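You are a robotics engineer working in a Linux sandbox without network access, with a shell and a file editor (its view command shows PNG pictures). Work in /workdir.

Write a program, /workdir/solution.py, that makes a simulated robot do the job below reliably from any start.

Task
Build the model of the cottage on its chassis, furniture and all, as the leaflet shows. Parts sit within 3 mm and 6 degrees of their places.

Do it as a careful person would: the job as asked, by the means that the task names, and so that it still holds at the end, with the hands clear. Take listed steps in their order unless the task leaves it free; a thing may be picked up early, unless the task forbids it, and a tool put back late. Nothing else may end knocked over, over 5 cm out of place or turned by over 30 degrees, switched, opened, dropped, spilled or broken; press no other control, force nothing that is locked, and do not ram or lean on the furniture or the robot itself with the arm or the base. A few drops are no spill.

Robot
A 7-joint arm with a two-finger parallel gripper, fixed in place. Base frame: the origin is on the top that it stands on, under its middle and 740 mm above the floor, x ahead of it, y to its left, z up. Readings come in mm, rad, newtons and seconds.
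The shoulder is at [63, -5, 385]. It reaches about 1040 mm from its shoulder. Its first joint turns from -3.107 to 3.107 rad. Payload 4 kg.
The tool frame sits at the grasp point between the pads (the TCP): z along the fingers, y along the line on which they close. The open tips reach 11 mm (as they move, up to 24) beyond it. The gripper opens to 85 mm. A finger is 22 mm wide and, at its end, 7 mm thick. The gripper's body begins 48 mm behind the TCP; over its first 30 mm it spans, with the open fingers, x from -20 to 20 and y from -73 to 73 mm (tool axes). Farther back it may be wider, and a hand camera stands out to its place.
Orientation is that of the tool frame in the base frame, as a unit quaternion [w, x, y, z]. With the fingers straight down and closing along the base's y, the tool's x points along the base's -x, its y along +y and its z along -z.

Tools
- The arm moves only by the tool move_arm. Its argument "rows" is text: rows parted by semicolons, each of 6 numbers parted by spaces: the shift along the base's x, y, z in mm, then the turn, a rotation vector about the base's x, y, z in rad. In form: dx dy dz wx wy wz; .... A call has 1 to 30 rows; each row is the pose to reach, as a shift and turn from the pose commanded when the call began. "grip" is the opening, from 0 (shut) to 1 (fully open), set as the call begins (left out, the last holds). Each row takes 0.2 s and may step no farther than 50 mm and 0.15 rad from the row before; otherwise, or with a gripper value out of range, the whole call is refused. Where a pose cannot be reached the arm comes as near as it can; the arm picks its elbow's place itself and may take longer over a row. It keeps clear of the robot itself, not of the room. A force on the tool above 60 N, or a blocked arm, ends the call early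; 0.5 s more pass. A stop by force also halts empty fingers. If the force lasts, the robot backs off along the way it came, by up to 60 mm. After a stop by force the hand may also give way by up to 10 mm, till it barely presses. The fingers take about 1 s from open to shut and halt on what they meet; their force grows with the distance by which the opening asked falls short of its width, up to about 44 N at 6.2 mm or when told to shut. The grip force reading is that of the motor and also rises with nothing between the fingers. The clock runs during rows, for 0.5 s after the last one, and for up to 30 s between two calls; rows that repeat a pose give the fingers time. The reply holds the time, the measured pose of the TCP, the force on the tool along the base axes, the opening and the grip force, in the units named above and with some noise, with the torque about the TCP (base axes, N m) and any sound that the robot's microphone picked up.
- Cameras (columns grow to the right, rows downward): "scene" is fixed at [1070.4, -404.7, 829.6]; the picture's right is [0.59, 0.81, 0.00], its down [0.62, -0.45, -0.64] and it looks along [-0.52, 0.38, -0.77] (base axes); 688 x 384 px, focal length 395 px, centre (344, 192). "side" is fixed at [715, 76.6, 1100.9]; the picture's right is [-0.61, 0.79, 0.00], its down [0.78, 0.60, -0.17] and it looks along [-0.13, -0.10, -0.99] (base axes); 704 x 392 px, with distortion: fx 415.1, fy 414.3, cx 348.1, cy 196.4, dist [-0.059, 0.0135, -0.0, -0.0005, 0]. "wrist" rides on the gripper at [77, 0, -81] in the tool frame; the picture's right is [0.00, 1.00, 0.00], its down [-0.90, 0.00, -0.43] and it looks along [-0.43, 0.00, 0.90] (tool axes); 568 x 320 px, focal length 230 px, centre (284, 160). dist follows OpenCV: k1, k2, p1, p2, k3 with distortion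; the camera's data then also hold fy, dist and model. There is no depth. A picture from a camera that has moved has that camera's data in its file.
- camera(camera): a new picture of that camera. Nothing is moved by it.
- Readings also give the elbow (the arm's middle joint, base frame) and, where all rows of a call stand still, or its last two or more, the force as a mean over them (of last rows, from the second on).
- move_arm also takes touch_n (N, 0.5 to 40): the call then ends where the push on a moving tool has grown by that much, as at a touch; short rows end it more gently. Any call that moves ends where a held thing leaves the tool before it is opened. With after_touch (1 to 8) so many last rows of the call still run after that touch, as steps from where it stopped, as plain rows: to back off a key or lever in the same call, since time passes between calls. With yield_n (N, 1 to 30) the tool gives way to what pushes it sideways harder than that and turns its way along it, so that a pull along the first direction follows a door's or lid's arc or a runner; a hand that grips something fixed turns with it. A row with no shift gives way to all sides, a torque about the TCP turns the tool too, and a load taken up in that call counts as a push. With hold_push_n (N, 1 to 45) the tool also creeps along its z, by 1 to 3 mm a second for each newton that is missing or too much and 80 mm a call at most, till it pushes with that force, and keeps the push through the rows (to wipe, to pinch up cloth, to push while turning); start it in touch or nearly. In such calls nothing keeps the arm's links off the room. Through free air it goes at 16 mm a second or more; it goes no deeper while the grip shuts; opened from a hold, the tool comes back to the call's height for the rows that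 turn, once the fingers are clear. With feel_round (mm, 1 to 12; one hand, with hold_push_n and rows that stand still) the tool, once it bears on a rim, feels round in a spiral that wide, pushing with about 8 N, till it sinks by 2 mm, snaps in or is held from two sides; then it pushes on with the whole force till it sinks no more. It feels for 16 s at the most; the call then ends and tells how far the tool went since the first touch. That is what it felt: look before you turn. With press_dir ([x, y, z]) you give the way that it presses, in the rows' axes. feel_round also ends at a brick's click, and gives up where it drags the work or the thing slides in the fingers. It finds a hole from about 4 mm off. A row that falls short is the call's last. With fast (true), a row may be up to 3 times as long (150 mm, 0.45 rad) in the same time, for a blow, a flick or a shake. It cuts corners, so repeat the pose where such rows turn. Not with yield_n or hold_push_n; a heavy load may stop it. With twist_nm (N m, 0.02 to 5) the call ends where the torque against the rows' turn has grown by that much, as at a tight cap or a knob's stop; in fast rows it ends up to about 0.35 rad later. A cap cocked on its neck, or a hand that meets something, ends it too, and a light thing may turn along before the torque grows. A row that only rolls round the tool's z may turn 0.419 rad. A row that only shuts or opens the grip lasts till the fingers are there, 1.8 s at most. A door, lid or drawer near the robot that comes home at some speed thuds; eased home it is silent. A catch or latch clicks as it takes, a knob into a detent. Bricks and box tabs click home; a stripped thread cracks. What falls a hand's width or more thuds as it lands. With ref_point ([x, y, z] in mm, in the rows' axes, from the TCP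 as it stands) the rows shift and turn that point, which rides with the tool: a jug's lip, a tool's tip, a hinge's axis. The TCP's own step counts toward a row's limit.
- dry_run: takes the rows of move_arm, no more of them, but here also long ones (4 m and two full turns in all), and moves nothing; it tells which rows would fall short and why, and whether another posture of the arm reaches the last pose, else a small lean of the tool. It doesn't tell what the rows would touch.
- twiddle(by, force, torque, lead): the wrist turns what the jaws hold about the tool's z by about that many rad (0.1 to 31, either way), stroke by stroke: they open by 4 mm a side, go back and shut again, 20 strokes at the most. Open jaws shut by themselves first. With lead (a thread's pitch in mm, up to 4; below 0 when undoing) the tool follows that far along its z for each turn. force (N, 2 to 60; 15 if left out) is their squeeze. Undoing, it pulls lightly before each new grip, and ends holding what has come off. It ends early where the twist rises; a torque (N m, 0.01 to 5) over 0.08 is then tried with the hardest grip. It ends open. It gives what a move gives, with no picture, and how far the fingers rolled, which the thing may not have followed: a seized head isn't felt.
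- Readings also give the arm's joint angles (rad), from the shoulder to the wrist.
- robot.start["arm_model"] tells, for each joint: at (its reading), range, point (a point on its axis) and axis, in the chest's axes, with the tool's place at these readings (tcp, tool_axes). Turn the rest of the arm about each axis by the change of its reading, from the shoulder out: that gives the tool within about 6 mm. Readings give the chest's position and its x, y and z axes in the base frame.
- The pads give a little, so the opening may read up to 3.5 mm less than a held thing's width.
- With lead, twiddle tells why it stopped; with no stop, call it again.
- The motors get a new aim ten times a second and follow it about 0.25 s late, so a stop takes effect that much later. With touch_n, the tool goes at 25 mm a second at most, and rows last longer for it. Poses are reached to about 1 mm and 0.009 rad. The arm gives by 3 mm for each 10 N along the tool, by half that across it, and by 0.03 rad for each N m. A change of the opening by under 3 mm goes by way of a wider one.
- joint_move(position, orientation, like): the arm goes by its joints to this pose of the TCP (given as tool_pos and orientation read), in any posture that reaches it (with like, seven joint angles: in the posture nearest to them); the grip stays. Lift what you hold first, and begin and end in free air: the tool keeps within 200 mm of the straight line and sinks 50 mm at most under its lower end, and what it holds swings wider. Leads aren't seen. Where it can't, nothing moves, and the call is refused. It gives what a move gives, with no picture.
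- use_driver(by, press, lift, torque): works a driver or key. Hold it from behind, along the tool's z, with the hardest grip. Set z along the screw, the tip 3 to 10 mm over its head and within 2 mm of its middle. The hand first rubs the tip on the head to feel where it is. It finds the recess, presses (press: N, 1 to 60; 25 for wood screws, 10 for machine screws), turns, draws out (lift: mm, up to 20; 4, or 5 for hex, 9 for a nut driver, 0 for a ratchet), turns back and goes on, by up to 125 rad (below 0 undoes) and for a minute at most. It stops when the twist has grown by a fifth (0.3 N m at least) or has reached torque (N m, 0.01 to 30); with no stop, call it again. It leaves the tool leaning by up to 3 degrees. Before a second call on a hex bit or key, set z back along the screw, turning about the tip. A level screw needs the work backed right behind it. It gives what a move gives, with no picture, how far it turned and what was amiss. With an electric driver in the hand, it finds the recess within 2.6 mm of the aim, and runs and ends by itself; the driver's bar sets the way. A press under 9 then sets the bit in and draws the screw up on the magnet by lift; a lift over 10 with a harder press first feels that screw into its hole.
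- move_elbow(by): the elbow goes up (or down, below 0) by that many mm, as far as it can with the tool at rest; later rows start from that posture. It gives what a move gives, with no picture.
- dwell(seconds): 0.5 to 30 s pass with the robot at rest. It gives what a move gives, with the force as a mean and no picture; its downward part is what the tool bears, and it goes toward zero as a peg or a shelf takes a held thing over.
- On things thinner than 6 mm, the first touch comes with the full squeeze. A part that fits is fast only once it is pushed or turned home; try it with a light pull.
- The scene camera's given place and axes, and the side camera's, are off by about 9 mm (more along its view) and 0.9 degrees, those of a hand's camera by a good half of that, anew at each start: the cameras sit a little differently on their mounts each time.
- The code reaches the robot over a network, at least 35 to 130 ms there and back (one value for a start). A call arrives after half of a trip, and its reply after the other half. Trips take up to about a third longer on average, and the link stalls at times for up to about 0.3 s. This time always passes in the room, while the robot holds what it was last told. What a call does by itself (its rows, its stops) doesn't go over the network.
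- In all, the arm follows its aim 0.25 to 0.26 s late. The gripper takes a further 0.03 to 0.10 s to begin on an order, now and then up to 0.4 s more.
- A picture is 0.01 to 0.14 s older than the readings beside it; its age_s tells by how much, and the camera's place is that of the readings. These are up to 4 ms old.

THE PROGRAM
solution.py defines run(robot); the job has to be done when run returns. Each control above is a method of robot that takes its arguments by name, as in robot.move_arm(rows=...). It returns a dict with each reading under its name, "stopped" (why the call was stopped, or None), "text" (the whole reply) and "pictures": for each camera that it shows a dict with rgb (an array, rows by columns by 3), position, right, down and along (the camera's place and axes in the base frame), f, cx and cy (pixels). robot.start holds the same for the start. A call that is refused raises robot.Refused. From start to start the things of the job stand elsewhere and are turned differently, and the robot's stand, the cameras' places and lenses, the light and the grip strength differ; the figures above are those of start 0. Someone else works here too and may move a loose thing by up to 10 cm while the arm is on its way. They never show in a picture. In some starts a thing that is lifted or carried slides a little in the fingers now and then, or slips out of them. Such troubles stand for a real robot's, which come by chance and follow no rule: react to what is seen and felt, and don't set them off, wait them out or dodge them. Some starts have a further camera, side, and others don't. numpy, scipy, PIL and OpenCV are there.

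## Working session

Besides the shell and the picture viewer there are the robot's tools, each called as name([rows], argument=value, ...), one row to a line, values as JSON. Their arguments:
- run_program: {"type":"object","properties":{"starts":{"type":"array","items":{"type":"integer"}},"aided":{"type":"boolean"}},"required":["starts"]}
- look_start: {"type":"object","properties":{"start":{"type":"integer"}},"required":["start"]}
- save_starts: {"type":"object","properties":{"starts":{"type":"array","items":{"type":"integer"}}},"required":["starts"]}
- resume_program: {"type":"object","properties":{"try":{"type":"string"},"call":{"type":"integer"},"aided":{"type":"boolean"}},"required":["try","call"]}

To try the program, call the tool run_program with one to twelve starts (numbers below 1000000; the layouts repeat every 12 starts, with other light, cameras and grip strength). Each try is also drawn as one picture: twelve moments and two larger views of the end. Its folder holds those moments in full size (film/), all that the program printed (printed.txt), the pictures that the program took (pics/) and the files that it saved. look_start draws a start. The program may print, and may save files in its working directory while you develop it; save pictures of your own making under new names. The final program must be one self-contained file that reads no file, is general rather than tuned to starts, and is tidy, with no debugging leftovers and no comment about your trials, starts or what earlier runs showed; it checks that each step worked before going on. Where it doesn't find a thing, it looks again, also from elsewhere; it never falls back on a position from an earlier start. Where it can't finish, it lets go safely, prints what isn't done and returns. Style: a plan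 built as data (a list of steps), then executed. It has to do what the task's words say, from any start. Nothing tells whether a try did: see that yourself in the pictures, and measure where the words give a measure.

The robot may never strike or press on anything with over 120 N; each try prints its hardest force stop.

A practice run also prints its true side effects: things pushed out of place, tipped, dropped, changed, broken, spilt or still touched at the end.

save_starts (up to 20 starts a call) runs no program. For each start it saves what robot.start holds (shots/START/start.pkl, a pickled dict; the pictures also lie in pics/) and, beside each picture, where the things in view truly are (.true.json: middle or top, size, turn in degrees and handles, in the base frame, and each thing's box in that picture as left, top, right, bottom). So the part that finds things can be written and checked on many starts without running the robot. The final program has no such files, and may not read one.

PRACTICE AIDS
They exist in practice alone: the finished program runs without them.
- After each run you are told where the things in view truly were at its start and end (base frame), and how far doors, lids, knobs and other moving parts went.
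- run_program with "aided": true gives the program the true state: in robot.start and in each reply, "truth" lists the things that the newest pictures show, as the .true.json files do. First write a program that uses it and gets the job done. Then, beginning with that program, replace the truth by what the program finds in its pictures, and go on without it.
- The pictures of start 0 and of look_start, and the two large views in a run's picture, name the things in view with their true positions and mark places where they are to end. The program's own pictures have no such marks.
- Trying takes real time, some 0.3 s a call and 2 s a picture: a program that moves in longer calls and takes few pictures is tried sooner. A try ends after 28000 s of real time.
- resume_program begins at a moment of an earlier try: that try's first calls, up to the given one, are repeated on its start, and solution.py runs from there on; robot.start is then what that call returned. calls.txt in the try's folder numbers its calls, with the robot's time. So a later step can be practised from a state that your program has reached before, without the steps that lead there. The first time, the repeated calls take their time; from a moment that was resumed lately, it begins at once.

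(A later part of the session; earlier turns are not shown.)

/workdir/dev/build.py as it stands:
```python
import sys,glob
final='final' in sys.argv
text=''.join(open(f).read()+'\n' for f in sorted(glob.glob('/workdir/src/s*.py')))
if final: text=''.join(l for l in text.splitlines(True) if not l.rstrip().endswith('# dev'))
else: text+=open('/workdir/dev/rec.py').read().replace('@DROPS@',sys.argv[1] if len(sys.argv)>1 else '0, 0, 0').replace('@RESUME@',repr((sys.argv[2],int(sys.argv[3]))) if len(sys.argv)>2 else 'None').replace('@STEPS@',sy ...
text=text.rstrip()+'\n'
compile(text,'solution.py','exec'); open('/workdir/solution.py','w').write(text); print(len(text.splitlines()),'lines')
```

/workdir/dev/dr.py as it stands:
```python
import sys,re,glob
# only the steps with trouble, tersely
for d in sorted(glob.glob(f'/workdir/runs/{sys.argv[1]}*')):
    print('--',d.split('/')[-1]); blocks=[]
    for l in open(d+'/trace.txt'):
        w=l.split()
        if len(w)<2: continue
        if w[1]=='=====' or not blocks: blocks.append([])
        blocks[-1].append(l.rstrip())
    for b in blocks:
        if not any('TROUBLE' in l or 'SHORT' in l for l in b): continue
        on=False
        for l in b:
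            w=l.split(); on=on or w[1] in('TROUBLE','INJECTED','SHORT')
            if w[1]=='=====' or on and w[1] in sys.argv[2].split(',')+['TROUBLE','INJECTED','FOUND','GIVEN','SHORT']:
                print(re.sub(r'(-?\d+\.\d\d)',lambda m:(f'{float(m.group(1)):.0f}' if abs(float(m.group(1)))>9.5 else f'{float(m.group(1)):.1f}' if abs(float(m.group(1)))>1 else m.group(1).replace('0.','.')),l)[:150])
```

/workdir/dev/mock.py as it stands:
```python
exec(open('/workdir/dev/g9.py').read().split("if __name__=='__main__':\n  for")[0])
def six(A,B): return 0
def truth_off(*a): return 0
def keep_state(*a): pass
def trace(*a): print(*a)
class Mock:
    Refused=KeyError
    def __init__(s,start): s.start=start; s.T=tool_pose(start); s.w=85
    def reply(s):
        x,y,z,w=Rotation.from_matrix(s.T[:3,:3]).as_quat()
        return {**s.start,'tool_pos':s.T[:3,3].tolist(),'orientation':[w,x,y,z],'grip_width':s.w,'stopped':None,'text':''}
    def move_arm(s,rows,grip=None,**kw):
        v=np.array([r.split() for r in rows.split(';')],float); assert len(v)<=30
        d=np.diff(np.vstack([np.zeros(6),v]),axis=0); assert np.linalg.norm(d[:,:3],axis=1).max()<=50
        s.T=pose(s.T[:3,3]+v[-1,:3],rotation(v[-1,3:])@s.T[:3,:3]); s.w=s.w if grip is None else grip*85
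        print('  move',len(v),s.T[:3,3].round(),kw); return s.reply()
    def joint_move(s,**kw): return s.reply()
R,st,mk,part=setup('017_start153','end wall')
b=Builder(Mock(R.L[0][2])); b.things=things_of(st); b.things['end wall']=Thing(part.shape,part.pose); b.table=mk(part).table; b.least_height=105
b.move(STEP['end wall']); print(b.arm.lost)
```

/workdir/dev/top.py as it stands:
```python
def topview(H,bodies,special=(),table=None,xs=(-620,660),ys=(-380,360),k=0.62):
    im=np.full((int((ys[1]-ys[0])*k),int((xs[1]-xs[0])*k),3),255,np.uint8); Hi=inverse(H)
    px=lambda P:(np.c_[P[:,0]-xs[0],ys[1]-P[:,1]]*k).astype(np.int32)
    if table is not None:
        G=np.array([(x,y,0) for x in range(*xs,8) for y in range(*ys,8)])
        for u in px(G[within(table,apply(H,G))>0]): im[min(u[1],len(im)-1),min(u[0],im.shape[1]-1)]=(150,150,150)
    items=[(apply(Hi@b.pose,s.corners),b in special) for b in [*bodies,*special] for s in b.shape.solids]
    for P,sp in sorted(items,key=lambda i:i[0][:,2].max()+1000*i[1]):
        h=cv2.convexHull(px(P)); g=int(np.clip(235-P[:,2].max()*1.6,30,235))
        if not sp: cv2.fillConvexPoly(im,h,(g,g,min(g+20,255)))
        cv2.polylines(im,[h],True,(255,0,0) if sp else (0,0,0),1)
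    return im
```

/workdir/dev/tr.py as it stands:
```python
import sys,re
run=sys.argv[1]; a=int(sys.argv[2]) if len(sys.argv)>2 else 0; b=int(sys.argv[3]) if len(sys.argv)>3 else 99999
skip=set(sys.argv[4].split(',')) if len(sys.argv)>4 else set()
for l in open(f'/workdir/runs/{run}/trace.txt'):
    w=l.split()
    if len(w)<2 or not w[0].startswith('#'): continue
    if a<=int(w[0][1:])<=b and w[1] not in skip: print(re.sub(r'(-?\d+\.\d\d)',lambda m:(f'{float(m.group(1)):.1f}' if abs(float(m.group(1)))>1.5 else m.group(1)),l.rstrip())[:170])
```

run_program(starts=[156,157,158,159,160,161,162,163,164,165,166,167], aided=true)

```text
start 156: the program did not end by itself; ended at 1390 s after 605 calls; force stops 0; side effects: none; picture: runs/020_start156/film.png
truly, at the start (base frame, mm): model chassis middle [465.0, -106.0, 23.0], turned 136.0 degrees; long wall middle [650.0, -383.0, 48.0], turned 144.0 degrees; notched wall middle [682.0, -338.0, 48.0], turned 144.0 degrees; end wall middle [760.0, -328.0, 48.0], turned 144.0 degrees; entrance wall middle [668.0, -260.0, 48.0], turned 144.0 degrees; partition wall middle [793.0, -283.0, 44.0], turned 144.0 degrees; porch railing middle [701.0, -216.0, 28.0], turned 144.0 degrees; outset window middle [430.0, 138.0, 19.0], turned -44.0 degrees; model bed middle [703.0, -65.0, 18.0], turned 121.0 degrees; model kitchen middle [647.0, 17.0, 18.0], turned 160.0 degrees; model sofa middle [519.0, 58.0, 17.0], turned -173.0 degrees; porch post middle [354.0, 161.0, 47.0], turned 125.0 degrees; porch post middle [318.0, 136.0, 47.0], turned 125.0 degrees; porch post middle [328.0, 197.0, 47.0], turned 125.0 degrees; porch post middle [292.0, 172.0, 47.0], turned 125.0 degrees; main roof middle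 [221.0, 60.0, 27.0], turned 143.0 degrees
truly, at the end (base frame, mm): model chassis middle [465.0, -106.0, 23.0], turned 136.0 degrees; long wall middle [436.0, -156.0, 75.0], turned -44.0 degrees; notched wall middle [503.0, -87.0, 75.0], turned 136.0 degrees; end wall middle [536.0, -186.0, 75.0], turned 46.0 degrees; entrance wall middle [404.0, -58.0, 75.0], turned -134.0 degrees; partition wall middle [487.0, -138.0, 71.0], turned -134.0 degrees; porch railing middle [361.0, -16.0, 55.0], turned -134.0 degrees; outset window middle [430.0, 138.0, 19.0], turned -44.0 degrees; model bed middle [512.0, -163.0, 54.0], turned 136.0 degrees; model kitchen middle [473.0, -96.0, 54.0], turned 136.0 degrees; model sofa middle [411.0, -106.0, 53.0], turned 136.0 degrees; porch post middle [393.0, 17.0, 75.0], turned 136.0 degrees; porch post middle [318.0, 136.0, 47.0], turned 126.0 degrees; porch post middle [329.0, -49.0, 75.0], turned 46.0 degrees; porch post middle [292.0, 171.0, 47.0], turned 126.0 degrees; main roof middle [221.0, 60.0, 27.0], turned 143.0 degrees
sofa: it slipped from the fingers; trying again
bed: the fingers did not close on it; trying again
entrance wall: it slipped from the fingers; trying again
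end wall: it slipped from the fingers; trying again
notched wall: it slipped from the fingers; trying again
railing: it slipped from the fingers; trying again
post 2: it slipped from the fingers; trying again
watchdog

start 157: the program did not end by itself; ended at 1338 s after 509 calls; force stops 0; side effects: mc inner is still touched; picture: runs/020_start157/film.png
truly, at the start (base frame, mm): model chassis middle [448.0, -129.0, 23.0], turned 136.0 degrees; long wall middle [627.0, -379.0, 48.0], turned 137.0 degrees; notched wall middle [664.0, -338.0, 48.0], turned 137.0 degrees; end wall middle [744.0, -337.0, 48.0], turned 137.0 degrees; entrance wall middle [660.0, -259.0, 48.0], turned 137.0 degrees; partition wall middle [781.0, -296.0, 44.0], turned 137.0 degrees; porch railing middle [697.0, -219.0, 28.0], turned 137.0 degrees; outset window middle [527.0, 101.0, 19.0], turned 68.0 degrees; model bed middle [842.0, -196.0, 18.0], turned 49.0 degrees; model kitchen middle [731.0, -112.0, 18.0], turned 86.0 degrees; model sofa middle [494.0, 148.0, 17.0], turned 69.0 degrees; porch post middle [331.0, 161.0, 47.0], turned 141.0 degrees; porch post middle [304.0, 127.0, 47.0], turned 141.0 degrees; porch post middle [297.0, 189.0, 47.0], turned 141.0 degrees; porch post middle [269.0, 155.0, 47.0], turned 141.0 degrees; main roof middle [190.0, 95.0, 27.0], turned 137.0 degrees
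truly, at the end (base frame, mm): model chassis middle [448.0, -129.0, 23.0], turned 136.0 degrees; long wall middle [627.0, -379.0, 48.0], turned 137.0 degrees; notched wall middle [665.0, -339.0, 48.0], turned 137.0 degrees; end wall middle [520.0, -209.0, 75.0], turned 46.0 degrees; entrance wall middle [387.0, -81.0, 75.0], turned -134.0 degrees; partition wall middle [480.0, -163.0, 164.0], turned -128.0 degrees; porch railing middle [696.0, -218.0, 28.0], turned 137.0 degrees; outset window middle [527.0, 101.0, 19.0], turned 68.0 degrees; model bed middle [496.0, -186.0, 54.0], turned 136.0 degrees; model kitchen middle [456.0, -119.0, 54.0], turned 136.0 degrees; model sofa middle [393.0, -129.0, 53.0], turned 136.0 degrees; porch post middle [331.0, 161.0, 47.0], turned 141.0 degrees; porch post middle [304.0, 127.0, 47.0], turned 141.0 degrees; porch post middle [297.0, 189.0, 47.0], turned 141.0 degrees; porch post middle [269.0, 155.0, 47.0], turned 141.0 degrees; main roof middle [190.0, 95.0, 27.0], turned 137.0 degrees
entrance wall: it slipped from the fingers; trying again
end wall: it slipped from the fingers; trying again
partition: it slipped from the fingers; trying again
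watchdog

start 158: the program did not end by itself; ended at 1265 s after 486 calls; force stops 0; side effects: none; picture: runs/020_start158/film.png
truly, at the start (base frame, mm): model chassis middle [435.0, -80.0, 23.0], turned 137.0 degrees; long wall middle [675.0, -372.0, 48.0], turned 130.0 degrees; notched wall middle [717.0, -336.0, 48.0], turned 130.0 degrees; end wall middle [796.0, -344.0, 48.0], turned 130.0 degrees; entrance wall middle [722.0, -257.0, 48.0], turned 130.0 degrees; partition wall middle [838.0, -309.0, 44.0], turned 130.0 degrees; porch railing middle [764.0, -222.0, 28.0], turned 130.0 degrees; outset window middle [473.0, 129.0, 19.0], turned -16.0 degrees; model bed middle [646.0, -54.0, 18.0], turned 83.0 degrees; model kitchen middle [608.0, 64.0, 18.0], turned -75.0 degrees; model sofa middle [494.0, 45.0, 17.0], turned 17.0 degrees; porch post middle [374.0, 169.0, 47.0], turned 118.0 degrees; porch post middle [335.0, 148.0, 47.0], turned 118.0 degrees; porch post middle [353.0, 208.0, 47.0], turned 118.0 degrees; porch post middle [314.0, 187.0, 47.0], turned 118.0 degrees; main roof middle [202.0, 100.0, 27.0], turned 139.0 degrees
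truly, at the end (base frame, mm): model chassis middle [435.0, -80.0, 23.0], turned 137.0 degrees; long wall middle [538.0, -229.0, 24.0], turned -142.0 degrees; notched wall middle [472.0, -61.0, 75.0], turned 137.0 degrees; end wall middle [508.0, -159.0, 75.0], turned 48.0 degrees; entrance wall middle [372.0, -34.0, 75.0], turned -133.0 degrees; partition wall middle [457.0, -113.0, 71.0], turned -133.0 degrees; porch railing middle [329.0, 8.0, 65.0], turned 47.0 degrees; outset window middle [473.0, 129.0, 19.0], turned -16.0 degrees; model bed middle [483.0, -136.0, 54.0], turned 137.0 degrees; model kitchen middle [442.0, -71.0, 54.0], turned 137.0 degrees; model sofa middle [380.0, -82.0, 53.0], turned 137.0 degrees; porch post middle [374.0, 169.0, 47.0], turned 118.0 degrees; porch post middle [335.0, 148.0, 47.0], turned 118.0 degrees; porch post middle [358.0, 146.0, 58.0], turned 102.0 degrees; porch post middle [314.0, 187.0, 47.0], turned 118.0 degrees; main roof middle [202.0, 100.0, 27.0], turned 139.0 degrees
entrance wall: it slipped from the fingers; trying again
long wall: it slipped from the fingers; trying again
long wall: there is no way to take hold of it; trying again
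GIVEN UP long wall
railing: it slipped from the fingers; trying again
post 1: it slipped from the fingers; trying again
watchdog

start 159: the program did not end by itself; ended at 1544 s after 689 calls; force stops 0; side effects: none; picture: runs/020_start159/film.png
truly, at the start (base frame, mm): model chassis middle [307.0, -317.0, 23.0], turned 90.0 degrees; long wall middle [225.0, -639.0, 48.0], turned 92.0 degrees; notched wall middle [280.0, -637.0, 48.0], turned 92.0 degrees; end wall middle [337.0, -691.0, 48.0], turned 92.0 degrees; entrance wall middle [333.0, -577.0, 48.0], turned 92.0 degrees; partition wall middle [392.0, -689.0, 44.0], turned 92.0 degrees; porch railing middle [388.0, -575.0, 28.0], turned 92.0 degrees; outset window middle [449.0, -271.0, 19.0], turned -154.0 degrees; model bed middle [475.0, -543.0, 18.0], turned -85.0 degrees; model kitchen middle [171.0, -370.0, 18.0], turned 85.0 degrees; model sofa middle [488.0, -82.0, 17.0], turned -117.0 degrees; porch post middle [399.0, -93.0, 47.0], turned 90.0 degrees; porch post middle [355.0, -93.0, 47.0], turned 90.0 degrees; porch post middle [399.0, -49.0, 47.0], turned 90.0 degrees; porch post middle [355.0, -49.0, 47.0], turned 90.0 degrees; main roof middle [233.0, 3.0, 27.0], turned 92.0 degrees
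truly, at the end (base frame, mm): model chassis middle [307.0, -317.0, 23.0], turned 90.0 degrees; long wall middle [251.0, -332.0, 75.0], turned -90.0 degrees; notched wall middle [346.0, -332.0, 75.0], turned 90.0 degrees; end wall middle [299.0, -424.0, 75.0], turned 0.0 degrees; entrance wall middle [298.0, -240.0, 75.0], turned -180.0 degrees; partition wall middle [298.0, -356.0, 71.0], turned -180.0 degrees; porch railing middle [298.0, -180.0, 55.0], turned 180.0 degrees; outset window middle [352.0, -318.0, 95.0], turned 90.0 degrees; model bed middle [299.0, -391.0, 54.0], turned 90.0 degrees; model kitchen middle [319.0, -316.0, 54.0], turned 90.0 degrees; model sofa middle [269.0, -278.0, 53.0], turned 91.0 degrees; porch post middle [345.0, -180.0, 75.0], turned 90.0 degrees; porch post middle [345.0, -222.0, 75.0], turned 90.0 degrees; porch post middle [253.0, -180.0, 75.0], turned 90.0 degrees; porch post middle [253.0, -222.0, 75.0], turned 90.0 degrees; main roof middle [160.0, 24.0, 27.0], turned 89.0 degrees
long wall: it slipped from the fingers; trying again
window: it slipped from the fingers; trying again
porch roof: it slipped from the fingers; trying again
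watchdog

start 160: the program did not end by itself; ended at 1292 s after 531 calls; force stops 0; side effects: none; picture: runs/020_start160/film.png
truly, at the start (base frame, mm): model chassis middle [298.0, 364.0, 23.0], turned 96.0 degrees; long wall middle [312.0, 44.0, 48.0], turned 95.0 degrees; notched wall middle [367.0, 49.0, 48.0], turned 95.0 degrees; end wall middle [426.0, -3.0, 48.0], turned 95.0 degrees; entrance wall middle [417.0, 111.0, 48.0], turned 95.0 degrees; partition wall middle [481.0, 2.0, 44.0], turned 95.0 degrees; porch railing middle [472.0, 115.0, 28.0], turned 95.0 degrees; outset window middle [444.0, 416.0, 19.0], turned 60.0 degrees; model bed middle [448.0, 245.0, 18.0], turned 156.0 degrees; model kitchen middle [515.0, 412.0, 18.0], turned 98.0 degrees; model sofa middle [447.0, 344.0, 17.0], turned -146.0 degrees; porch post middle [459.0, 621.0, 47.0], turned 101.0 degrees; porch post middle [416.0, 613.0, 47.0], turned 101.0 degrees; porch post middle [451.0, 664.0, 47.0], turned 101.0 degrees; porch post middle [408.0, 656.0, 47.0], turned 101.0 degrees; main roof middle [292.0, 687.0, 27.0], turned 97.0 degrees
truly, at the end (base frame, mm): model chassis middle [298.0, 364.0, 23.0], turned 96.0 degrees; long wall middle [310.0, 45.0, 48.0], turned 94.0 degrees; notched wall middle [365.0, 49.0, 48.0], turned 94.0 degrees; end wall middle [302.0, 256.0, 75.0], turned 6.0 degrees; entrance wall middle [283.0, 439.0, 75.0], turned -175.0 degrees; partition wall middle [407.0, 273.0, 13.0], turned -82.0 degrees; porch railing middle [470.0, 114.0, 28.0], turned 94.0 degrees; outset window middle [444.0, 416.0, 19.0], turned 60.0 degrees; model bed middle [298.0, 289.0, 54.0], turned 96.0 degrees; model kitchen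 middle [311.0, 366.0, 54.0], turned 96.0 degrees; model sofa middle [257.0, 399.0, 53.0], turned 96.0 degrees; porch post middle [459.0, 621.0, 47.0], turned 101.0 degrees; porch post middle [416.0, 613.0, 47.0], turned 101.0 degrees; porch post middle [451.0, 664.0, 47.0], turned 101.0 degrees; porch post middle [408.0, 656.0, 47.0], turned 101.0 degrees; main roof middle [292.0, 687.0, 27.0], turned 97.0 degrees
bed: it slipped from the fingers; trying again
end wall: it slipped from the fingers; trying again
partition: it slipped from the fingers; trying again
watchdog

start 161: the program ran to its end; ended at 1390 s after 665 calls; force stops 0; side effects: none; picture: runs/020_start161/film.png
truly, at the start (base frame, mm): model chassis middle [318.0, 356.0, 23.0], turned 90.0 degrees; long wall middle [302.0, -24.0, 48.0], turned 114.0 degrees; notched wall middle [352.0, -1.0, 48.0], turned 114.0 degrees; end wall middle [426.0, -30.0, 48.0], turned 114.0 degrees; entrance wall middle [379.0, 74.0, 48.0], turned 114.0 degrees; partition wall middle [476.0, -8.0, 44.0], turned 114.0 degrees; porch railing middle [429.0, 96.0, 28.0], turned 114.0 degrees; outset window middle [502.0, 405.0, 19.0], turned 4.0 degrees; model bed middle [480.0, 510.0, 18.0], turned -162.0 degrees; model kitchen middle [494.0, 343.0, 18.0], turned 99.0 degrees; model sofa middle [486.0, 776.0, 17.0], turned 111.0 degrees; porch post middle [467.0, 572.0, 47.0], turned 87.0 degrees; porch post middle [423.0, 574.0, 47.0], turned 87.0 degrees; porch post middle [469.0, 615.0, 47.0], turned 87.0 degrees; porch post middle [425.0, 618.0, 47.0], turned 87.0 degrees; main roof middle [228.0, 697.0, 27.0], turned 89.0 degrees
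truly, at the end (base frame, mm): model chassis middle [318.0, 356.0, 23.0], turned 90.0 degrees; long wall middle [262.0, 341.0, 75.0], turned -90.0 degrees; notched wall middle [360.0, 341.0, 75.0], turned 90.0 degrees; end wall middle [310.0, 248.0, 75.0], turned 0.0 degrees; entrance wall middle [310.0, 433.0, 75.0], turned -180.0 degrees; partition wall middle [310.0, 317.0, 71.0], turned -180.0 degrees; porch railing middle [309.0, 493.0, 55.0], turned -180.0 degrees; outset window middle [367.0, 357.0, 94.0], turned 90.0 degrees; model bed middle [310.0, 282.0, 54.0], turned 90.0 degrees; model kitchen middle [330.0, 357.0, 54.0], turned 90.0 degrees; model sofa middle [280.0, 395.0, 53.0], turned 90.0 degrees; porch post middle [355.0, 493.0, 75.0], turned 90.0 degrees; porch post middle [355.0, 451.0, 75.0], turned 90.0 degrees; porch post middle [476.0, 591.0, 47.0], turned 76.0 degrees; porch post middle [263.0, 451.0, 75.0], turned -180.0 degrees; main roof middle [313.0, 340.0, 135.0], turned 91.0 degrees
bed: it slipped from the fingers; trying again
end wall: it slipped from the fingers; trying again
post 1: it slipped from the fingers; trying again
post 1: there is no way to take hold of it; trying again
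GIVEN UP post 1
post 3: it slipped from the fingers; trying again

start 162: the program did not end by itself; ended at 1172 s after 473 calls; force stops 0; side effects: none; picture: runs/020_start162/film.png
truly, at the start (base frame, mm): model chassis middle [467.0, -92.0, 23.0], turned 146.0 degrees; long wall middle [593.0, -420.0, 48.0], turned 132.0 degrees; notched wall middle [634.0, -383.0, 48.0], turned 132.0 degrees; end wall middle [713.0, -389.0, 48.0], turned 132.0 degrees; entrance wall middle [637.0, -304.0, 48.0], turned 132.0 degrees; partition wall middle [754.0, -353.0, 44.0], turned 132.0 degrees; porch railing middle [678.0, -267.0, 28.0], turned 132.0 degrees; outset window middle [637.0, -4.0, 19.0], turned -25.0 degrees; model bed middle [444.0, 198.0, 18.0], turned -121.0 degrees; model kitchen middle [717.0, -100.0, 18.0], turned 73.0 degrees; model sofa middle [592.0, 56.0, 17.0], turned -94.0 degrees; porch post middle [378.0, 165.0, 47.0], turned 146.0 degrees; porch post middle [354.0, 128.0, 47.0], turned 146.0 degrees; porch post middle [342.0, 189.0, 47.0], turned 146.0 degrees; porch post middle [317.0, 153.0, 47.0], turned 146.0 degrees; main roof middle [218.0, 91.0, 27.0], turned 139.0 degrees
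truly, at the end (base frame, mm): model chassis middle [467.0, -92.0, 23.0], turned 146.0 degrees; long wall middle [592.0, -420.0, 48.0], turned 131.0 degrees; notched wall middle [591.0, -287.0, 58.0], turned 133.0 degrees; end wall middle [552.0, -155.0, 85.0], turned -125.0 degrees; entrance wall middle [399.0, -56.0, 75.0], turned -124.0 degrees; partition wall middle [495.0, -121.0, 71.0], turned -124.0 degrees; porch railing middle [678.0, -268.0, 28.0], turned 131.0 degrees; outset window middle [637.0, -4.0, 19.0], turned -25.0 degrees; model bed middle [524.0, -140.0, 54.0], turned 146.0 degrees; model kitchen middle [474.0, -82.0, 54.0], turned 146.0 degrees; model sofa middle [414.0, -102.0, 53.0], turned 146.0 degrees; porch post middle [378.0, 165.0, 47.0], turned 146.0 degrees; porch post middle [354.0, 128.0, 47.0], turned 146.0 degrees; porch post middle [342.0, 189.0, 47.0], turned 146.0 degrees; porch post middle [317.0, 153.0, 47.0], turned 146.0 degrees; main roof middle [218.0, 91.0, 27.0], turned 139.0 degrees
sofa: it slipped from the fingers; trying again
entrance wall: it slipped from the fingers; trying again
end wall: it slipped from the fingers; trying again
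end wall: the fingers did not close on it; trying again
partition: it does not go into its place; trying again
notched wall: it slipped from the fingers; trying again
watchdog

start 163: the program did not end by itself; ended at 1291 s after 469 calls; force stops 0; side effects: none; picture: runs/020_start163/film.png
truly, at the start (base frame, mm): model chassis middle [237.0, -388.0, 23.0], turned 97.0 degrees; long wall middle [190.0, -726.0, 48.0], turned 102.0 degrees; notched wall middle [244.0, -714.0, 48.0], turned 102.0 degrees; end wall middle [310.0, -758.0, 48.0], turned 102.0 degrees; entrance wall middle [285.0, -647.0, 48.0], turned 102.0 degrees; partition wall middle [363.0, -746.0, 44.0], turned 102.0 degrees; porch railing middle [339.0, -635.0, 28.0], turned 102.0 degrees; outset window middle [484.0, -201.0, 19.0], turned 102.0 degrees; model bed middle [461.0, -484.0, 18.0], turned -90.0 degrees; model kitchen middle [409.0, -408.0, 18.0], turned 64.0 degrees; model sofa middle [410.0, -261.0, 17.0], turned -101.0 degrees; porch post middle [360.0, -176.0, 47.0], turned 83.0 degrees; porch post middle [316.0, -170.0, 47.0], turned 83.0 degrees; porch post middle [365.0, -132.0, 47.0], turned 83.0 degrees; porch post middle [322.0, -126.0, 47.0], turned 83.0 degrees; main roof middle [202.0, -35.0, 27.0], turned 86.0 degrees
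truly, at the end (base frame, mm): model chassis middle [237.0, -388.0, 23.0], turned 97.0 degrees; long wall middle [190.0, -726.0, 48.0], turned 102.0 degrees; notched wall middle [243.0, -714.0, 48.0], turned 102.0 degrees; end wall middle [287.0, -721.0, 22.0], turned 102.0 degrees; entrance wall middle [220.0, -312.0, 75.0], turned -173.0 degrees; partition wall middle [364.0, -746.0, 44.0], turned 102.0 degrees; porch railing middle [339.0, -635.0, 28.0], turned 102.0 degrees; outset window middle [484.0, -201.0, 19.0], turned 102.0 degrees; model bed middle [238.0, -462.0, 54.0], turned 97.0 degrees; model kitchen middle [249.0, -386.0, 54.0], turned 97.0 degrees; model sofa middle [195.0, -353.0, 53.0], turned 97.0 degrees; porch post middle [360.0, -176.0, 47.0], turned 83.0 degrees; porch post middle [316.0, -170.0, 47.0], turned 83.0 degrees; porch post middle [365.0, -132.0, 47.0], turned 83.0 degrees; porch post middle [322.0, -126.0, 47.0], turned 83.0 degrees; main roof middle [202.0, -35.0, 27.0], turned 86.0 degrees
bed: it slipped from the fingers; trying again
entrance wall: it slipped from the fingers; trying again
entrance wall: it does not stay where it is seen; trying again
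end wall: it slipped from the fingers; trying again
GIVEN UP end wall
watchdog

start 164: the program ran to its end; ended at 600 s after 249 calls; force stops 0; side effects: none; picture: runs/020_start164/film.png
truly, at the start (base frame, mm): model chassis middle [235.0, -392.0, 23.0], turned 89.0 degrees; long wall middle [157.0, -715.0, 48.0], turned 80.0 degrees; notched wall middle [211.0, -725.0, 48.0], turned 80.0 degrees; end wall middle [256.0, -790.0, 48.0], turned 80.0 degrees; entrance wall middle [275.0, -678.0, 48.0], turned 80.0 degrees; partition wall middle [310.0, -799.0, 44.0], turned 80.0 degrees; porch railing middle [329.0, -687.0, 28.0], turned 80.0 degrees; outset window middle [390.0, -286.0, 19.0], turned -47.0 degrees; model bed middle [434.0, -454.0, 18.0], turned 124.0 degrees; model kitchen middle [388.0, -545.0, 18.0], turned -168.0 degrees; model sofa middle [303.0, -190.0, 17.0], turned 5.0 degrees; porch post middle [418.0, -166.0, 47.0], turned 91.0 degrees; porch post middle [374.0, -167.0, 47.0], turned 91.0 degrees; porch post middle [417.0, -122.0, 47.0], turned 91.0 degrees; porch post middle [373.0, -123.0, 47.0], turned 91.0 degrees; main roof middle [227.0, -57.0, 27.0], turned 96.0 degrees
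truly, at the end (base frame, mm): model chassis middle [235.0, -392.0, 23.0], turned 89.0 degrees; long wall middle [157.0, -715.0, 48.0], turned 80.0 degrees; notched wall middle [211.0, -725.0, 48.0], turned 80.0 degrees; end wall middle [256.0, -790.0, 48.0], turned 80.0 degrees; entrance wall middle [493.0, -265.0, 3.0], turned 13.0 degrees; partition wall middle [310.0, -799.0, 44.0], turned 80.0 degrees; porch railing middle [329.0, -688.0, 28.0], turned 80.0 degrees; outset window middle [390.0, -286.0, 19.0], turned -47.0 degrees; model bed middle [225.0, -466.0, 56.0], turned 89.0 degrees; model kitchen middle [248.0, -391.0, 54.0], turned 89.0 degrees; model sofa middle [198.0, -353.0, 53.0], turned 89.0 degrees; porch post middle [418.0, -166.0, 47.0], turned 91.0 degrees; porch post middle [374.0, -167.0, 47.0], turned 91.0 degrees; porch post middle [417.0, -122.0, 47.0], turned 91.0 degrees; porch post middle [373.0, -123.0, 47.0], turned 91.0 degrees; main roof middle [227.0, -57.0, 27.0], turned 96.0 degrees
kitchen: it slipped from the fingers; trying again
entrance wall: it slipped from the fingers; trying again
entrance wall: the fingers did not close on it; trying again
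entrance wall: the arm was held up on its way; trying again
entrance wall: there is no room to put it down; trying again
entrance wall: there is no room to put it down; trying again
entrance wall: there is no room to put it down; trying again
entrance wall: there is no room to put it down; trying again
entrance wall: there is no room to put it down; trying again
entrance wall: there is no room to put it down; trying again
entrance wall: there is no room to put it down; trying again
entrance wall: there is no room to put it down; trying again
GIVEN UP entrance wall
Stopped: given up with it in the hand. Not in place: entrance wall, end wall, partition, notched wall, long wall, railing, post 1, post 2, post 3, post 4, window, porch roof, main roof, steps, chimney.

start 165: the program did not end by itself; ended at 1182 s after 432 calls; force stops 0; side effects: none; picture: runs/020_start165/film.png
truly, at the start (base frame, mm): model chassis middle [218.0, -367.0, 23.0], turned 93.0 degrees; long wall middle [170.0, -713.0, 48.0], turned 100.0 degrees; notched wall middle [224.0, -703.0, 48.0], turned 100.0 degrees; end wall middle [288.0, -750.0, 48.0], turned 100.0 degrees; entrance wall middle [269.0, -638.0, 48.0], turned 100.0 degrees; partition wall middle [343.0, -741.0, 44.0], turned 100.0 degrees; porch railing middle [323.0, -628.0, 28.0], turned 100.0 degrees; outset window middle [367.0, -368.0, 19.0], turned -71.0 degrees; model bed middle [362.0, -445.0, 18.0], turned -174.0 degrees; model kitchen middle [437.0, -706.0, 18.0], turned -1.0 degrees; model sofa middle [438.0, -410.0, 17.0], turned -31.0 degrees; porch post middle [404.0, -189.0, 47.0], turned 108.0 degrees; porch post middle [362.0, -203.0, 47.0], turned 108.0 degrees; porch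 post middle [391.0, -147.0, 47.0], turned 108.0 degrees; porch post middle [349.0, -161.0, 47.0], turned 108.0 degrees; main roof middle [202.0, -34.0, 27.0], turned 81.0 degrees
truly, at the end (base frame, mm): model chassis middle [218.0, -367.0, 23.0], turned 93.0 degrees; long wall middle [170.0, -713.0, 48.0], turned 100.0 degrees; notched wall middle [219.0, -586.0, 35.0], turned 93.0 degrees; end wall middle [216.0, -472.0, 68.0], turned -177.0 degrees; entrance wall middle [205.0, -291.0, 75.0], turned -177.0 degrees; partition wall middle [211.0, -406.0, 71.0], turned -176.0 degrees; porch railing middle [323.0, -628.0, 28.0], turned 100.0 degrees; outset window middle [367.0, -368.0, 19.0], turned -71.0 degrees; model bed middle [214.0, -441.0, 54.0], turned 93.0 degrees; model kitchen middle [230.0, -366.0, 54.0], turned 93.0 degrees; model sofa middle [177.0, -330.0, 53.0], turned 93.0 degrees; porch post middle [404.0, -189.0, 47.0], turned 108.0 degrees; porch post middle [362.0, -203.0, 47.0], turned 108.0 degrees; porch post middle [391.0, -147.0, 47.0], turned 108.0 degrees; porch post middle [349.0, -161.0, 47.0], turned 108.0 degrees; main roof middle [202.0, -34.0, 27.0], turned 81.0 degrees
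bed: it slipped from the fingers; trying again
GIVEN UP bed
entrance wall: it slipped from the fingers; trying again
end wall: it slipped from the fingers; trying again
notched wall: it slipped from the fingers; trying again
notched wall: the fingers did not close on it; trying again
notched wall: the fingers did not close on it; trying again
notched wall: the fingers did not close on it; trying again
watchdog

start 166: the program ran to its end; ended at 1192 s after 723 calls; force stops 0; side effects: none; picture: runs/020_start166/film.png
truly, at the start (base frame, mm): model chassis middle [267.0, -321.0, 23.0], turned 87.0 degrees; long wall middle [219.0, -637.0, 48.0], turned 86.0 degrees; notched wall middle [274.0, -641.0, 48.0], turned 86.0 degrees; end wall middle [324.0, -703.0, 48.0], turned 86.0 degrees; entrance wall middle [333.0, -589.0, 48.0], turned 86.0 degrees; partition wall middle [379.0, -707.0, 44.0], turned 86.0 degrees; porch railing middle [388.0, -593.0, 28.0], turned 86.0 degrees; outset window middle [430.0, -483.0, 19.0], turned 180.0 degrees; model bed middle [482.0, -735.0, 18.0], turned -169.0 degrees; model kitchen middle [486.0, -176.0, 18.0], turned -172.0 degrees; model sofa middle [518.0, -311.0, 17.0], turned -73.0 degrees; porch post middle [474.0, -98.0, 47.0], turned 84.0 degrees; porch post middle [431.0, -93.0, 47.0], turned 84.0 degrees; porch post middle [479.0, -54.0, 47.0], turned 84.0 degrees; porch post middle [436.0, -49.0, 47.0], turned 84.0 degrees; main roof middle [227.0, -1.0, 27.0], turned 118.0 degrees
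truly, at the end (base frame, mm): model chassis middle [266.0, -322.0, 23.0], turned 87.0 degrees; long wall middle [214.0, -638.0, 48.0], turned 86.0 degrees; notched wall middle [250.0, -601.0, 43.0], turned 86.0 degrees; end wall middle [252.0, -428.0, 75.0], turned -3.0 degrees; entrance wall middle [263.0, -244.0, 75.0], turned 177.0 degrees; partition wall middle [256.0, -360.0, 71.0], turned -3.0 degrees; porch railing middle [388.0, -593.0, 28.0], turned 86.0 degrees; outset window middle [312.0, -324.0, 65.0], turned 87.0 degrees; model bed middle [254.0, -395.0, 54.0], turned 87.0 degrees; model kitchen middle [279.0, -321.0, 54.0], turned 87.0 degrees; model sofa middle [231.0, -281.0, 53.0], turned 87.0 degrees; porch post middle [312.0, -187.0, 75.0], turned 87.0 degrees; porch post middle [431.0, -93.0, 47.0], turned 84.0 degrees; porch post middle [221.0, -182.0, 75.0], turned 87.0 degrees; porch post middle [218.0, -224.0, 75.0], turned -3.0 degrees; main roof middle [258.0, -337.0, 135.0], turned 87.0 degrees
e arm was held up on its way; trying again
railing: the arm was held up on its way; trying again
railing: the arm was held up on its way; trying again
GIVEN UP railing
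post 4: the arm was held up on its way; trying again
post 4: the arm was held up on its way; trying again
post 4: the arm was held up on its way; trying again
post 4: the arm was held up on its way; trying again
post 4: the arm was held up on its way; trying again
post 4: the arm was held up on its way; trying again
post 4: the arm was held up on its way; trying again
post 4: the arm was held up on its way; trying again
post 4: the arm was held up on its way; trying again
post 4: the arm was held up on its way; trying again
post 4: the arm was held up on its way; trying again
post 4: the arm was held up on its way; trying again
post 4: the arm was held up on its way; trying again
post 4: the arm was held up on its way; trying again
GIVEN UP post 4
window: it does not sit in its place; trying again
window: the arm was held up on its way; trying again
window: the arm was held up on its way; trying again
window: the arm was held up on its way; trying again
window: the arm was held up on its way; trying again
window: the arm was held up on its way; trying again
window: the arm was held up on its way; trying again
window: the arm was held up on its way; trying again
window: the arm was held up on its way; trying again
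window: the arm was held up on its way; trying again
window: the arm was held up on its way; trying again
window: the arm was held up on its way; trying again
window: the arm was held up on its way; trying again
window: the arm was held up on its way; trying again
GIVEN UP window
porch roof: the arm was held up on its way; trying again
porch roof: the arm was held up on its way; trying again
porch roof: the arm was held up on its way; trying again
porch roof: the arm was held up on its way; trying again
porch roof: the arm was held up on its way; trying again
porch roof: the arm was held up on its way; trying again
porch roof: the arm was held up on its way; trying again
porch roof: the arm was held up on its way; trying again
porch roof: the arm was held up on its way; trying again
porch roof: the arm was held up on its way; trying again
porch roof: the arm was held up on its way; trying again
porch roof: the arm was held up on its way; trying again
porch roof: the arm was held up on its way; trying again
porch roof: the arm was held up on its way; trying again
GIVEN UP porch roof

start 167: the program did not end by itself; ended at 1475 s after 649 calls; force stops 0; side effects: none; picture: runs/020_start167/film.png
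truly, at the start (base frame, mm): model chassis middle [312.0, -345.0, 23.0], turned 90.0 degrees; long wall middle [252.0, -636.0, 48.0], turned 83.0 degrees; notched wall middle [307.0, -643.0, 48.0], turned 83.0 degrees; end wall middle [354.0, -706.0, 48.0], turned 83.0 degrees; entrance wall middle [369.0, -593.0, 48.0], turned 83.0 degrees; partition wall middle [409.0, -713.0, 44.0], turned 83.0 degrees; porch railing middle [423.0, -600.0, 28.0], turned 83.0 degrees; outset window middle [183.0, -217.0, 19.0], turned -152.0 degrees; model bed middle [456.0, -464.0, 18.0], turned 112.0 degrees; model kitchen middle [474.0, -315.0, 18.0], turned 38.0 degrees; model sofa middle [471.0, -202.0, 17.0], turned 41.0 degrees; porch post middle [418.0, -71.0, 47.0], turned 73.0 degrees; porch post middle [376.0, -58.0, 47.0], turned 73.0 degrees; porch post middle [431.0, -29.0, 47.0], turned 73.0 degrees; porch post middle [389.0, -16.0, 47.0], turned 73.0 degrees; main roof middle [238.0, -51.0, 27.0], turned 80.0 degrees
truly, at the end (base frame, mm): model chassis middle [312.0, -345.0, 23.0], turned 90.0 degrees; long wall middle [256.0, -360.0, 75.0], turned -90.0 degrees; notched wall middle [352.0, -360.0, 75.0], turned 90.0 degrees; end wall middle [304.0, -452.0, 75.0], turned 0.0 degrees; entrance wall middle [304.0, -268.0, 75.0], turned 180.0 degrees; partition wall middle [304.0, -384.0, 71.0], turned 180.0 degrees; porch railing middle [304.0, -208.0, 55.0], turned 0.0 degrees; outset window middle [183.0, -217.0, 19.0], turned -152.0 degrees; model bed middle [304.0, -419.0, 54.0], turned 90.0 degrees; model kitchen middle [325.0, -344.0, 54.0], turned 90.0 degrees; model sofa middle [274.0, -306.0, 53.0], turned 90.0 degrees; porch post middle [350.0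, -208.0, 75.0], turned 90.0 degrees; porch post middle [375.0, -165.0, 39.0], turned 84.0 degrees; porch post middle [258.0, -208.0, 75.0], turned 0.0 degrees; porch post middle [258.0, -250.0, 75.0], turned 0.0 degrees; main roof middle [238.0, -51.0, 27.0], turned 80.0 degrees
sofa: it slipped from the fingers; trying again
partition: it slipped from the fingers; trying again
notched wall: it slipped from the fingers; trying again
railing: it slipped from the fingers; trying again
post 4: it slipped from the fingers; trying again
watchdog
```

```bash
cd /workdir
for r in runs/020*; do echo $r $(grep ===== $r/trace.txt | tail -1); done; python dev/dr.py 020_start15 best,plan,grip,put,drag,pressed,dragged,sits | cut -c1-130 | grep -v "slipped from"
```

```text
runs/020_start156 #558 ===== post 2 1236.00 359.19
runs/020_start157 #320 ===== partition 774.50 258.02
runs/020_start158 #435 ===== post 1 1115.40 401.18
runs/020_start159 #625 ===== main roof 1374.30 309.30
runs/020_start160 #474 ===== partition 1175.00 444.85
runs/020_start161 #641 ===== chimney 1352.20 275.44
runs/020_start162 #446 ===== notched wall 1129.00 477.14
runs/020_start163 #468 ===== partition 1267.70 561.08
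runs/020_start164 #141 ===== entrance wall 344.80 109.19
runs/020_start165 #278 ===== notched wall 627.10 203.09
runs/020_start166 #701 ===== chimney 1158.60 167.37
runs/020_start167 #621 ===== post 4 1409.80 373.97
-- 020_start156
#42 ===== sofa 113 52
#52 INJECTED 3
#74 best .59 .88 [512 64 9.3] 9
#74 FOUND [512 64 9.3] 90 [-.05 .40 .12 -.25 -.14 -.14] true [.10 .30 .70 -.40 90]
#74 plan 45 45 45 .00 [.00 .00 15] True 1.00
#81 grip [-.27 .37 -.24 -.05 -.08 -.03] 46 45
#86 put [-.23 -1.1 -.58 -.12 -.07 -.21] True
#89 plan .00 .00 20 .00 [.00 .00 15] False 1.00
#95 grip [.22 -.27 .46 .36 -.02 .13] 20 20
#110 sits [.69 .45 .41] 157 [-.09 -.05 .14 -.01 -.37 -.24] True 2 true [-.80 -.00 .90 .20 .00]
#133 ===== bed 319 116
#164 TROUBLE the fingers did not close on it
#164 plan .00 .00 38 .00 [.00 .00 15] False 1.00
#172 grip [.34 .15 -.29 .30 -.17 .12] 38 38
#187 sits [.80 .80 .38] 161 [.02 .22 -.28 .17 -.05 .05] True 2 true [.10 .50 .00 .20 .00]
#187 ===== entrance wall 399 123
#198 INJECTED 4
#220 best .31 .82 [638 -227 57] 9
#220 FOUND [638 -227 57] .51 [-.26 .49 .04 .51 .04 -.04] true [.30 -.30 1.00 -.00 .00]
#220 plan .00 .00 6 .00 [.00 .00 15] False 1.00
#228 grip [-.29 -.52 .20 .16 .20 .26] 6.2 6
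#244 sits [.78 .59 .54 .82 .76] 107 [-.12 -.85 -.72 -.77 .23 -.15] True 2 true [.10 .10 .00 .20 .00]
#244 ===== end wall 515 154
#255 INJECTED 6
#277 best -.13 .60 [582 -165 24] 9
#284 best .29 .84 [635 -125 13] 12
#284 FOUND [635 -126 13] 102 [.00 .00 -.00 -.00 .00 .00] true [.60 .60 -.30 -.50 103]
#284 plan 33 60 78 .00 [.00 .00 15] True .00
#293 grip [-.23 -.23 -.17 -.03 .23 .16] 78 78
#298 put [-.17 .28 .12 -.05 -.02 .11] True
#301 plan 30 60 6.0 .00 [.00 .00 15] True 1.00
#308 grip [.46 -.29 -.29 .07 -.17 -.05] 6.3 6.0
#313 put [.30 .31 .26 -.04 -.02 -.04] True
#316 plan .00 .00 6 .00 [.00 .00 15] False 1.00
#327 grip [.29 .05 -.10 .13 .10 -.02] 5.9 6
#343 sits [.83 .87 .58 .85 .85] 161 [.20 -1.1 -.19 -.55 -.35 -.21] True 2 true [-.30 -.30 .00 .20 .00]
#367 ===== notched wall 792 243
#378 INJECTED 10
#400 best .26 .76 [595 -224 73] 9
#400 FOUND [595 -224 73] 90 [-.00 .00 .00 -.00 .00 -.00] true [.40 .40 -.30 .10 90]
#400 plan 65 30 59 .00 [.00 .00 15] True 1.00
#407 grip [.46 .54 -.61 -.06 .08 .05] 59 59
#413 put [-.97 .10 .50 -.04 .18 .24] True
#416 plan .00 .00 6 .00 [.00 .00 15] False 1.00
#423 grip [-.01 -.23 -.20 .13 .10 -.21] 5.7 6
#439 sits [.83 .68 .68 .59 .55] 242 [.12 -.49 -.11 -.37 .06 .08] True 2 true [.40 -.10 .00 .20 .00]
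#463 ===== railing 1020 308
#474 INJECTED 7
#496 best .61 .81 [647 -117 2.6] 9
#496 FOUND [647 -117 2.6] 88 [.18 -1.1 .04 -2.1 -.04 .14] true [.80 .00 .40 -.30 90]
#496 plan 30 60 78 .00 [.00 .00 15] True 1.00
#503 grip [-.14 -.02 -.09 -.22 -.08 .18] 78 78
#508 put [-.24 -.76 1.1 .16 -.09 .08] True
#511 plan .00 .00 6 .00 [.00 .00 15] False 1.00
#519 grip [.53 -.34 -.10 .15 -.21 -.00] 5.5 6
#535 sits [.73 .48 .45] 91 [.12 -.38 .19 .00 -.36 -.23] True 2 true [-.40 .40 .00 .20 .00]
#558 ===== post 2 1236 359
#575 INJECTED 10
#597 best .15 .53 [353 -6.5 56] 9
#604 best .15 .53 [353 -6.5 56] 12
#604 FOUND [357 -4.2 53] 78 [-.00 -.00 .00 -.00 .00 .00] true [36 21 22 31 .00]
#604 drag [356 16 76] 12 [6.5 90 .00]
-- 020_start157
#107 ===== entrance wall 255 59
#118 INJECTED 9
#140 best -.11 .41 [514 -95 48] 9
#147 best .61 .83 [610 -69 2.4] 12
#147 FOUND [610 -69 2.4] 92 [.03 -.47 -.05 -1.6 .06 -.41] true [-1.00 .10 .60 .20 90]
#147 plan 30 60 78 .00 [.00 .00 15] True .00
#155 grip [.34 .61 -.37 .00 -.06 -.10] 78 78
#159 put [.13 .70 1.1 -.03 .05 .03] True
#162 plan 30 60 6.0 .00 [.00 .00 15] True 1.00
#170 grip [-.06 -.43 .12 -.15 -.01 .15] 5.9 6.0
#175 put [.10 -.99 2.0 -.21 .16 -.12] True
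#178 plan .00 .00 6 .00 [.00 .00 15] False 1.00
#186 grip [.00 .59 .30 .34 .05 .30] 6.1 6
#201 sits [.88 .61 .59 .87 .88] 110 [-.17 .27 -.28 .09 -.00 -.33] True 2 true [-.20 -.20 .00 -.00 .00]
#201 ===== end wall 485 173
#212 INJECTED 4
#234 best .44 .68 [698 -377 57] 9
#234 FOUND [698 -377 57] 171 [.00 .00 -.00 -.00 -.00 -.00] true [-44 111 -35 -.30 90]
#234 drag [692 -372 120] 12 [45 47 .00]
#239 pressed [.06 .26 -4.2] False
#240 dragged [16 16 -9.2] [-.50 1.1 4.8] None
#241 dragged [29 31 -23] [.80 .20 .70] None
#242 dragged [45 48 -44] [1.00 -.20 -.20] None
#265 best .11 .78 [656 -265 21] 9
#265 FOUND [656 -265 21] 89 [-.01 -.42 .13 -1.1 .06 -.44] true [-.40 .70 .70 -.30 90]
#265 plan .00 .00 78 .00 [.00 .00 15] True .00
#273 grip [-.22 .05 -.57 .20 -.16 -.02] 78 78
#278 put [.94 .20 .23 -.14 -.14 -.02] True
#281 plan 30 60 78 .00 [.00 .00 15] True .00
#289 grip [-1.2 -.74 -.29 -.05 .06 .08] 78 78
#293 put [1.0 .45 .16 .26 .09 .08] True
#296 plan 30 60 6 .00 [.00 .00 15] False 1.00
#304 grip [.07 .34 -.22 .14 -.32 -.22] 6.0 6
#320 sits [.84 .84 .55 .83 .84] 96 [.37 -.11 -.05 -.39 -.16 -.29] True 2 true [-.40 .10 .00 .10 .00]
#320 ===== partition 774 258
#331 INJECTED 9
#353 best 0 0 [682 -267 106] 9
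#360 best .53 .87 [818 -252 12] 12
#360 FOUND [818 -252 12] 106 [.00 .00 .00 -.00 -.00 -.00] true [.10 -.10 -.10 .50 106]
#360 drag [815 -240 35] 25 [31 46 .00]
#365 pressed [.45 .37 5.2] True
#366 dragged [10 14 .64] [.70 -1.3 5.0] None
#367 dragged [21 32 -5.3] [-.70 -.50 -.20] None
#368 dragged [31 42 -9.1] [-2.2 -.50 5.9] None
#391 best .53 .86 [819 -251 12] 9
#391 FOUND [819 -251 12] 106 [.00 .00 .00 -.00 -.00 -.00] true [-.60 .30 -.10 .20 106]
#391 drag [816 -239 35] 25 [31 46 .00]
#396 pressed [-.34 .13 5.6] True
#397 dragged [10 14 .38] [.00 -.60 2.7] None
#398 dragged [21 31 -3.8] [1.2 -.40 -.80] None
#399 dragged [31 42 -9.1] [-1.8 -2.1 5.8] None
#422 best .54 .89 [819 -251 12] 9
#422 FOUND [819 -251 12] 106 [.00 .00 .00 .00 -.00 .00] true [.00 .20 .20 .10 106]
#422 drag [816 -239 35] 25 [31 46 .00]
#427 pressed [.72 -.02 5.5] True
#428 dragged [10 15 .35] [-1.7 -.50 4.0] None
#429 dragged [20 31 -5.0] [-.20 .60 1.00] None
#430 dragged [32 43 -8.8] [-1.3 -3.4 5.8] None
#453 best .50 .90 [822 -251 2.7] 9
#453 FOUND [822 -251 2.7] 90 [.08 .20 -.08 -.23 .04 -.05] true [-.50 -.30 .30 .10 90]
#453 drag [822 -242 30] 25 [31 46 .00]
#458 pressed [1.1 .25 1.9] True
#459 dragged [10 11 2.1] [-2.7 -2.2 7.0] None
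#460 dragged [21 31 2.0] [-2.4 -1.6 6.7] None
#461 dragged [30 45 2.1] [-2.1 -.90 7.0] None
#484 best .55 .87 [844 -218 2.6] 9
#484 FOUND [844 -218 2.6] 90 [.18 .41 -.10 -.04 -.05 -.15] true [-.80 .40 .40 -.30 90]
#484 plan 30 60 70 .00 [.00 .00 15] True .00
#492 grip [-.07 -.22 -.36 -.09 -.07 .31] 70 70
#496 put [.25 -.84 .31 -.04 -.11 .32] True
#499 plan 45 45 6 .00 [.00 .00 15] False 1.00
#507 grip [.05 -.14 .67 .09 -.03 .08] 5.8 6
-- 020_start158
#108 ===== entrance wall 238 61
#119 INJECTED 14
#141 best .58 .86 [545 -1.6 7.4] 9
#141 FOUND [545 -1.6 7.4] 92 [-.00 .00 -.00 .00 .00 -.00] true [.60 -.40 .60 -.50 90]
#141 plan 7.0 .00 78 .00 [.00 .00 15] True .00
#149 grip [-.18 .29 -.57 -.19 -.26 .08] 78 78
#154 put [-.49 .17 .10 .09 .10 -.15] True
#157 plan 30 60 78 .00 [.00 .00 15] True .00
#163 grip [-.39 -.01 -.64 -.09 .32 .02] 78 78
#167 put [-.18 .57 .66 .25 .22 .41] True
#170 plan 30 60 6.0 .00 [.00 .00 15] True 1.00
#177 grip [-.21 .10 .56 .15 -.02 -.02] 6.2 6.0
#181 put [.06 -.21 -.06 .08 -.08 .15] True
#184 plan .00 .00 6 .00 [.00 .00 15] False 1.00
#190 grip [.03 -.21 .50 .13 .10 -.03] 6.2 6
#205 sits [.87 .86 .62 .87 .85] 110 [-.17 .05 -.01 -.04 .10 .03] True 2 true [-.40 .50 .00 -.30 .00]
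#271 ===== long wall 572 130
#280 INJECTED 14
#296 best 0 0 [532 -227 183] 6
#303 best -.02 .40 [395 -264 38] 9
#322 best .07 .36 [517 -51 46] 9
#341 best .35 .21 [235 157 42] 9
#355 best .35 .21 [235 157 42] 6
#365 best .03 .67 [933 -603 14] 4
#365 FOUND [931 -601 16] 109 [-.00 .00 .00 .00 .00 .00] true [-393 372 7.7 -6.4 55]
#365 TROUBLE there is no way to take hold of it
#365 GIVEN UP long wall
#365 ===== railing 921 350
#375 INJECTED 1
#398 best .37 .56 [764 -222 37] 9
#398 FOUND [764 -222 38] 179 [.02 -.37 .65 -1.2 .01 -.08] true [.20 .10 -10 .10 .00]
#398 plan 60 30 6 .00 [.00 .00 15] True .00
#405 grip [-.05 .25 -.69 -.14 .01 -.00] 5.8 6
#409 put [-.48 .00 -.24 .07 -.01 -.11] True
#412 plan 40 50 6 .00 [.00 .00 15] False 1.00
#419 grip [-.45 -.17 .56 -.02 -.13 .13] 5.9 6
#435 sits [.49 .42 .52] 70 [-.03 -.03 .41 -.03 .59 .06] True 2 true [1.1 .30 10 -.40 180]
#435 ===== post 1 1115 401
#445 INJECTED 8
#467 best .16 .34 [331 2.5 72] 9
#467 best .16 .34 [331 2.5 72] 9
-- 020_start159
#209 ===== long wall 456 84
#219 INJECTED 24
#241 best .49 .75 [164 -328 2.5] 9
#241 FOUND [164 -328 2.5] 93 [.02 -1.3 -.11 -2.6 .00 .00] true [1.3 .60 .50 -.30 90]
#241 plan .00 .00 78 .00 [.00 .00 15] True .00
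#248 grip [-.11 -.49 -.97 -.40 -.11 -.02] 78 78
#253 put [-.57 .40 -.50 .00 -.05 -.05] True
#256 plan 30 60 78 .00 [.00 .00 15] True .00
#263 grip [.21 -.58 -.41 -.14 -.08 -.17] 78 78
#267 put [-.05 .19 -.00 .05 .15 -.34] True
#270 plan 30 60 6 .00 [.00 .00 15] True 1.00
#294 best .56 .78 [450 -531 2.9] 9
#294 FOUND [459 -531 2.5] 92 [.05 -.90 -.25 -2.1 .12 -.19] true [.60 .10 .50 .10 90]
#294 plan 30 60 78 .00 [.00 .00 15] True .00
#301 grip [.12 -.19 -.56 -.11 -.00 -.21] 78 78
#305 put [-.27 -.66 -.11 -.05 .15 -.02] True
#308 plan 30 60 6.0 .00 [.00 .00 15] True 1.00
#332 best .32 .89 [479 -157 2.9] 9
#332 FOUND [479 -157 2.8] 90 [-.04 -.45 .01 -.39 -.02 -.08] true [-.00 .50 .20 -.30 90]
#332 plan 30 60 78 .00 [.00 .00 15] True .00
#340 grip [.24 .09 -.49 -.01 .04 .06] 78 78
#345 put [-.14 .03 -.19 -.08 .22 -.07] True
#348 plan 40 50 6 .00 [.00 .00 15] True 1.00
#352 plan 45 45 6 .00 [.00 .00 15] True 1.00
#355 plan 40 50 6 .00 [.00 .00 15] True 1.00
#363 grip [.39 .02 -.04 -.05 .03 -.15] 6.1 6
#367 put [-.52 .36 18 .11 .03 .03] True
#370 plan .00 .00 6 .00 [.00 .00 15] False 1.00
#377 grip [-.28 -.21 .20 .21 .14 -.03] 6.2 6
#392 sits [.82 .62 .61 .63 .65] 186 [.28 .27 .41 .04 .01 .00] True 2 true [.00 .40 .00 .00 .00]
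#501 ===== window 1078 217
#515 INJECTED 5
#537 best .50 .78 [448 -307 18] 9
#537 FOUND [448 -307 18] .03 [-.16 .11 .47 .02 .02 -.06] true [.70 .30 .60 -.50 .00]
#537 plan .00 .00 52 .00 [.00 .00 15] True 1.00
#543 grip [.31 .02 .21 -.00 -.16 .26] 52 52
#548 put [-.45 -.04 .21 .05 -.14 .05] True
#551 plan .00 .00 23 .00 [.00 .00 15] False 1.00
#557 grip [-.00 -.12 -.09 .25 -.05 .18] 24 23
#572 sits [.78 .72 .27] 136 [-.65 -.76 -.76 1.2 -.10 .04] True 2 true [-1.2 -1.00 .20 -.10 2.0]
#572 ===== porch roof 1252 266
#581 INJECTED 3
#603 best .61 .78 [404 27 20] 9
#603 FOUND [404 27 20] 6.5 [.00 .00 .00 .00 .00 .00] true -
#603 plan 6.5 .00 55 .00 [.00 .00 15] False 1.00
#609 grip [-.01 -.53 -.61 .11 -.04 .07] 55 55
#625 sits [.61 .61 .62] 194 [-.77 -1.7 1.3 .03 -.09 -.10] True 2 true -
```

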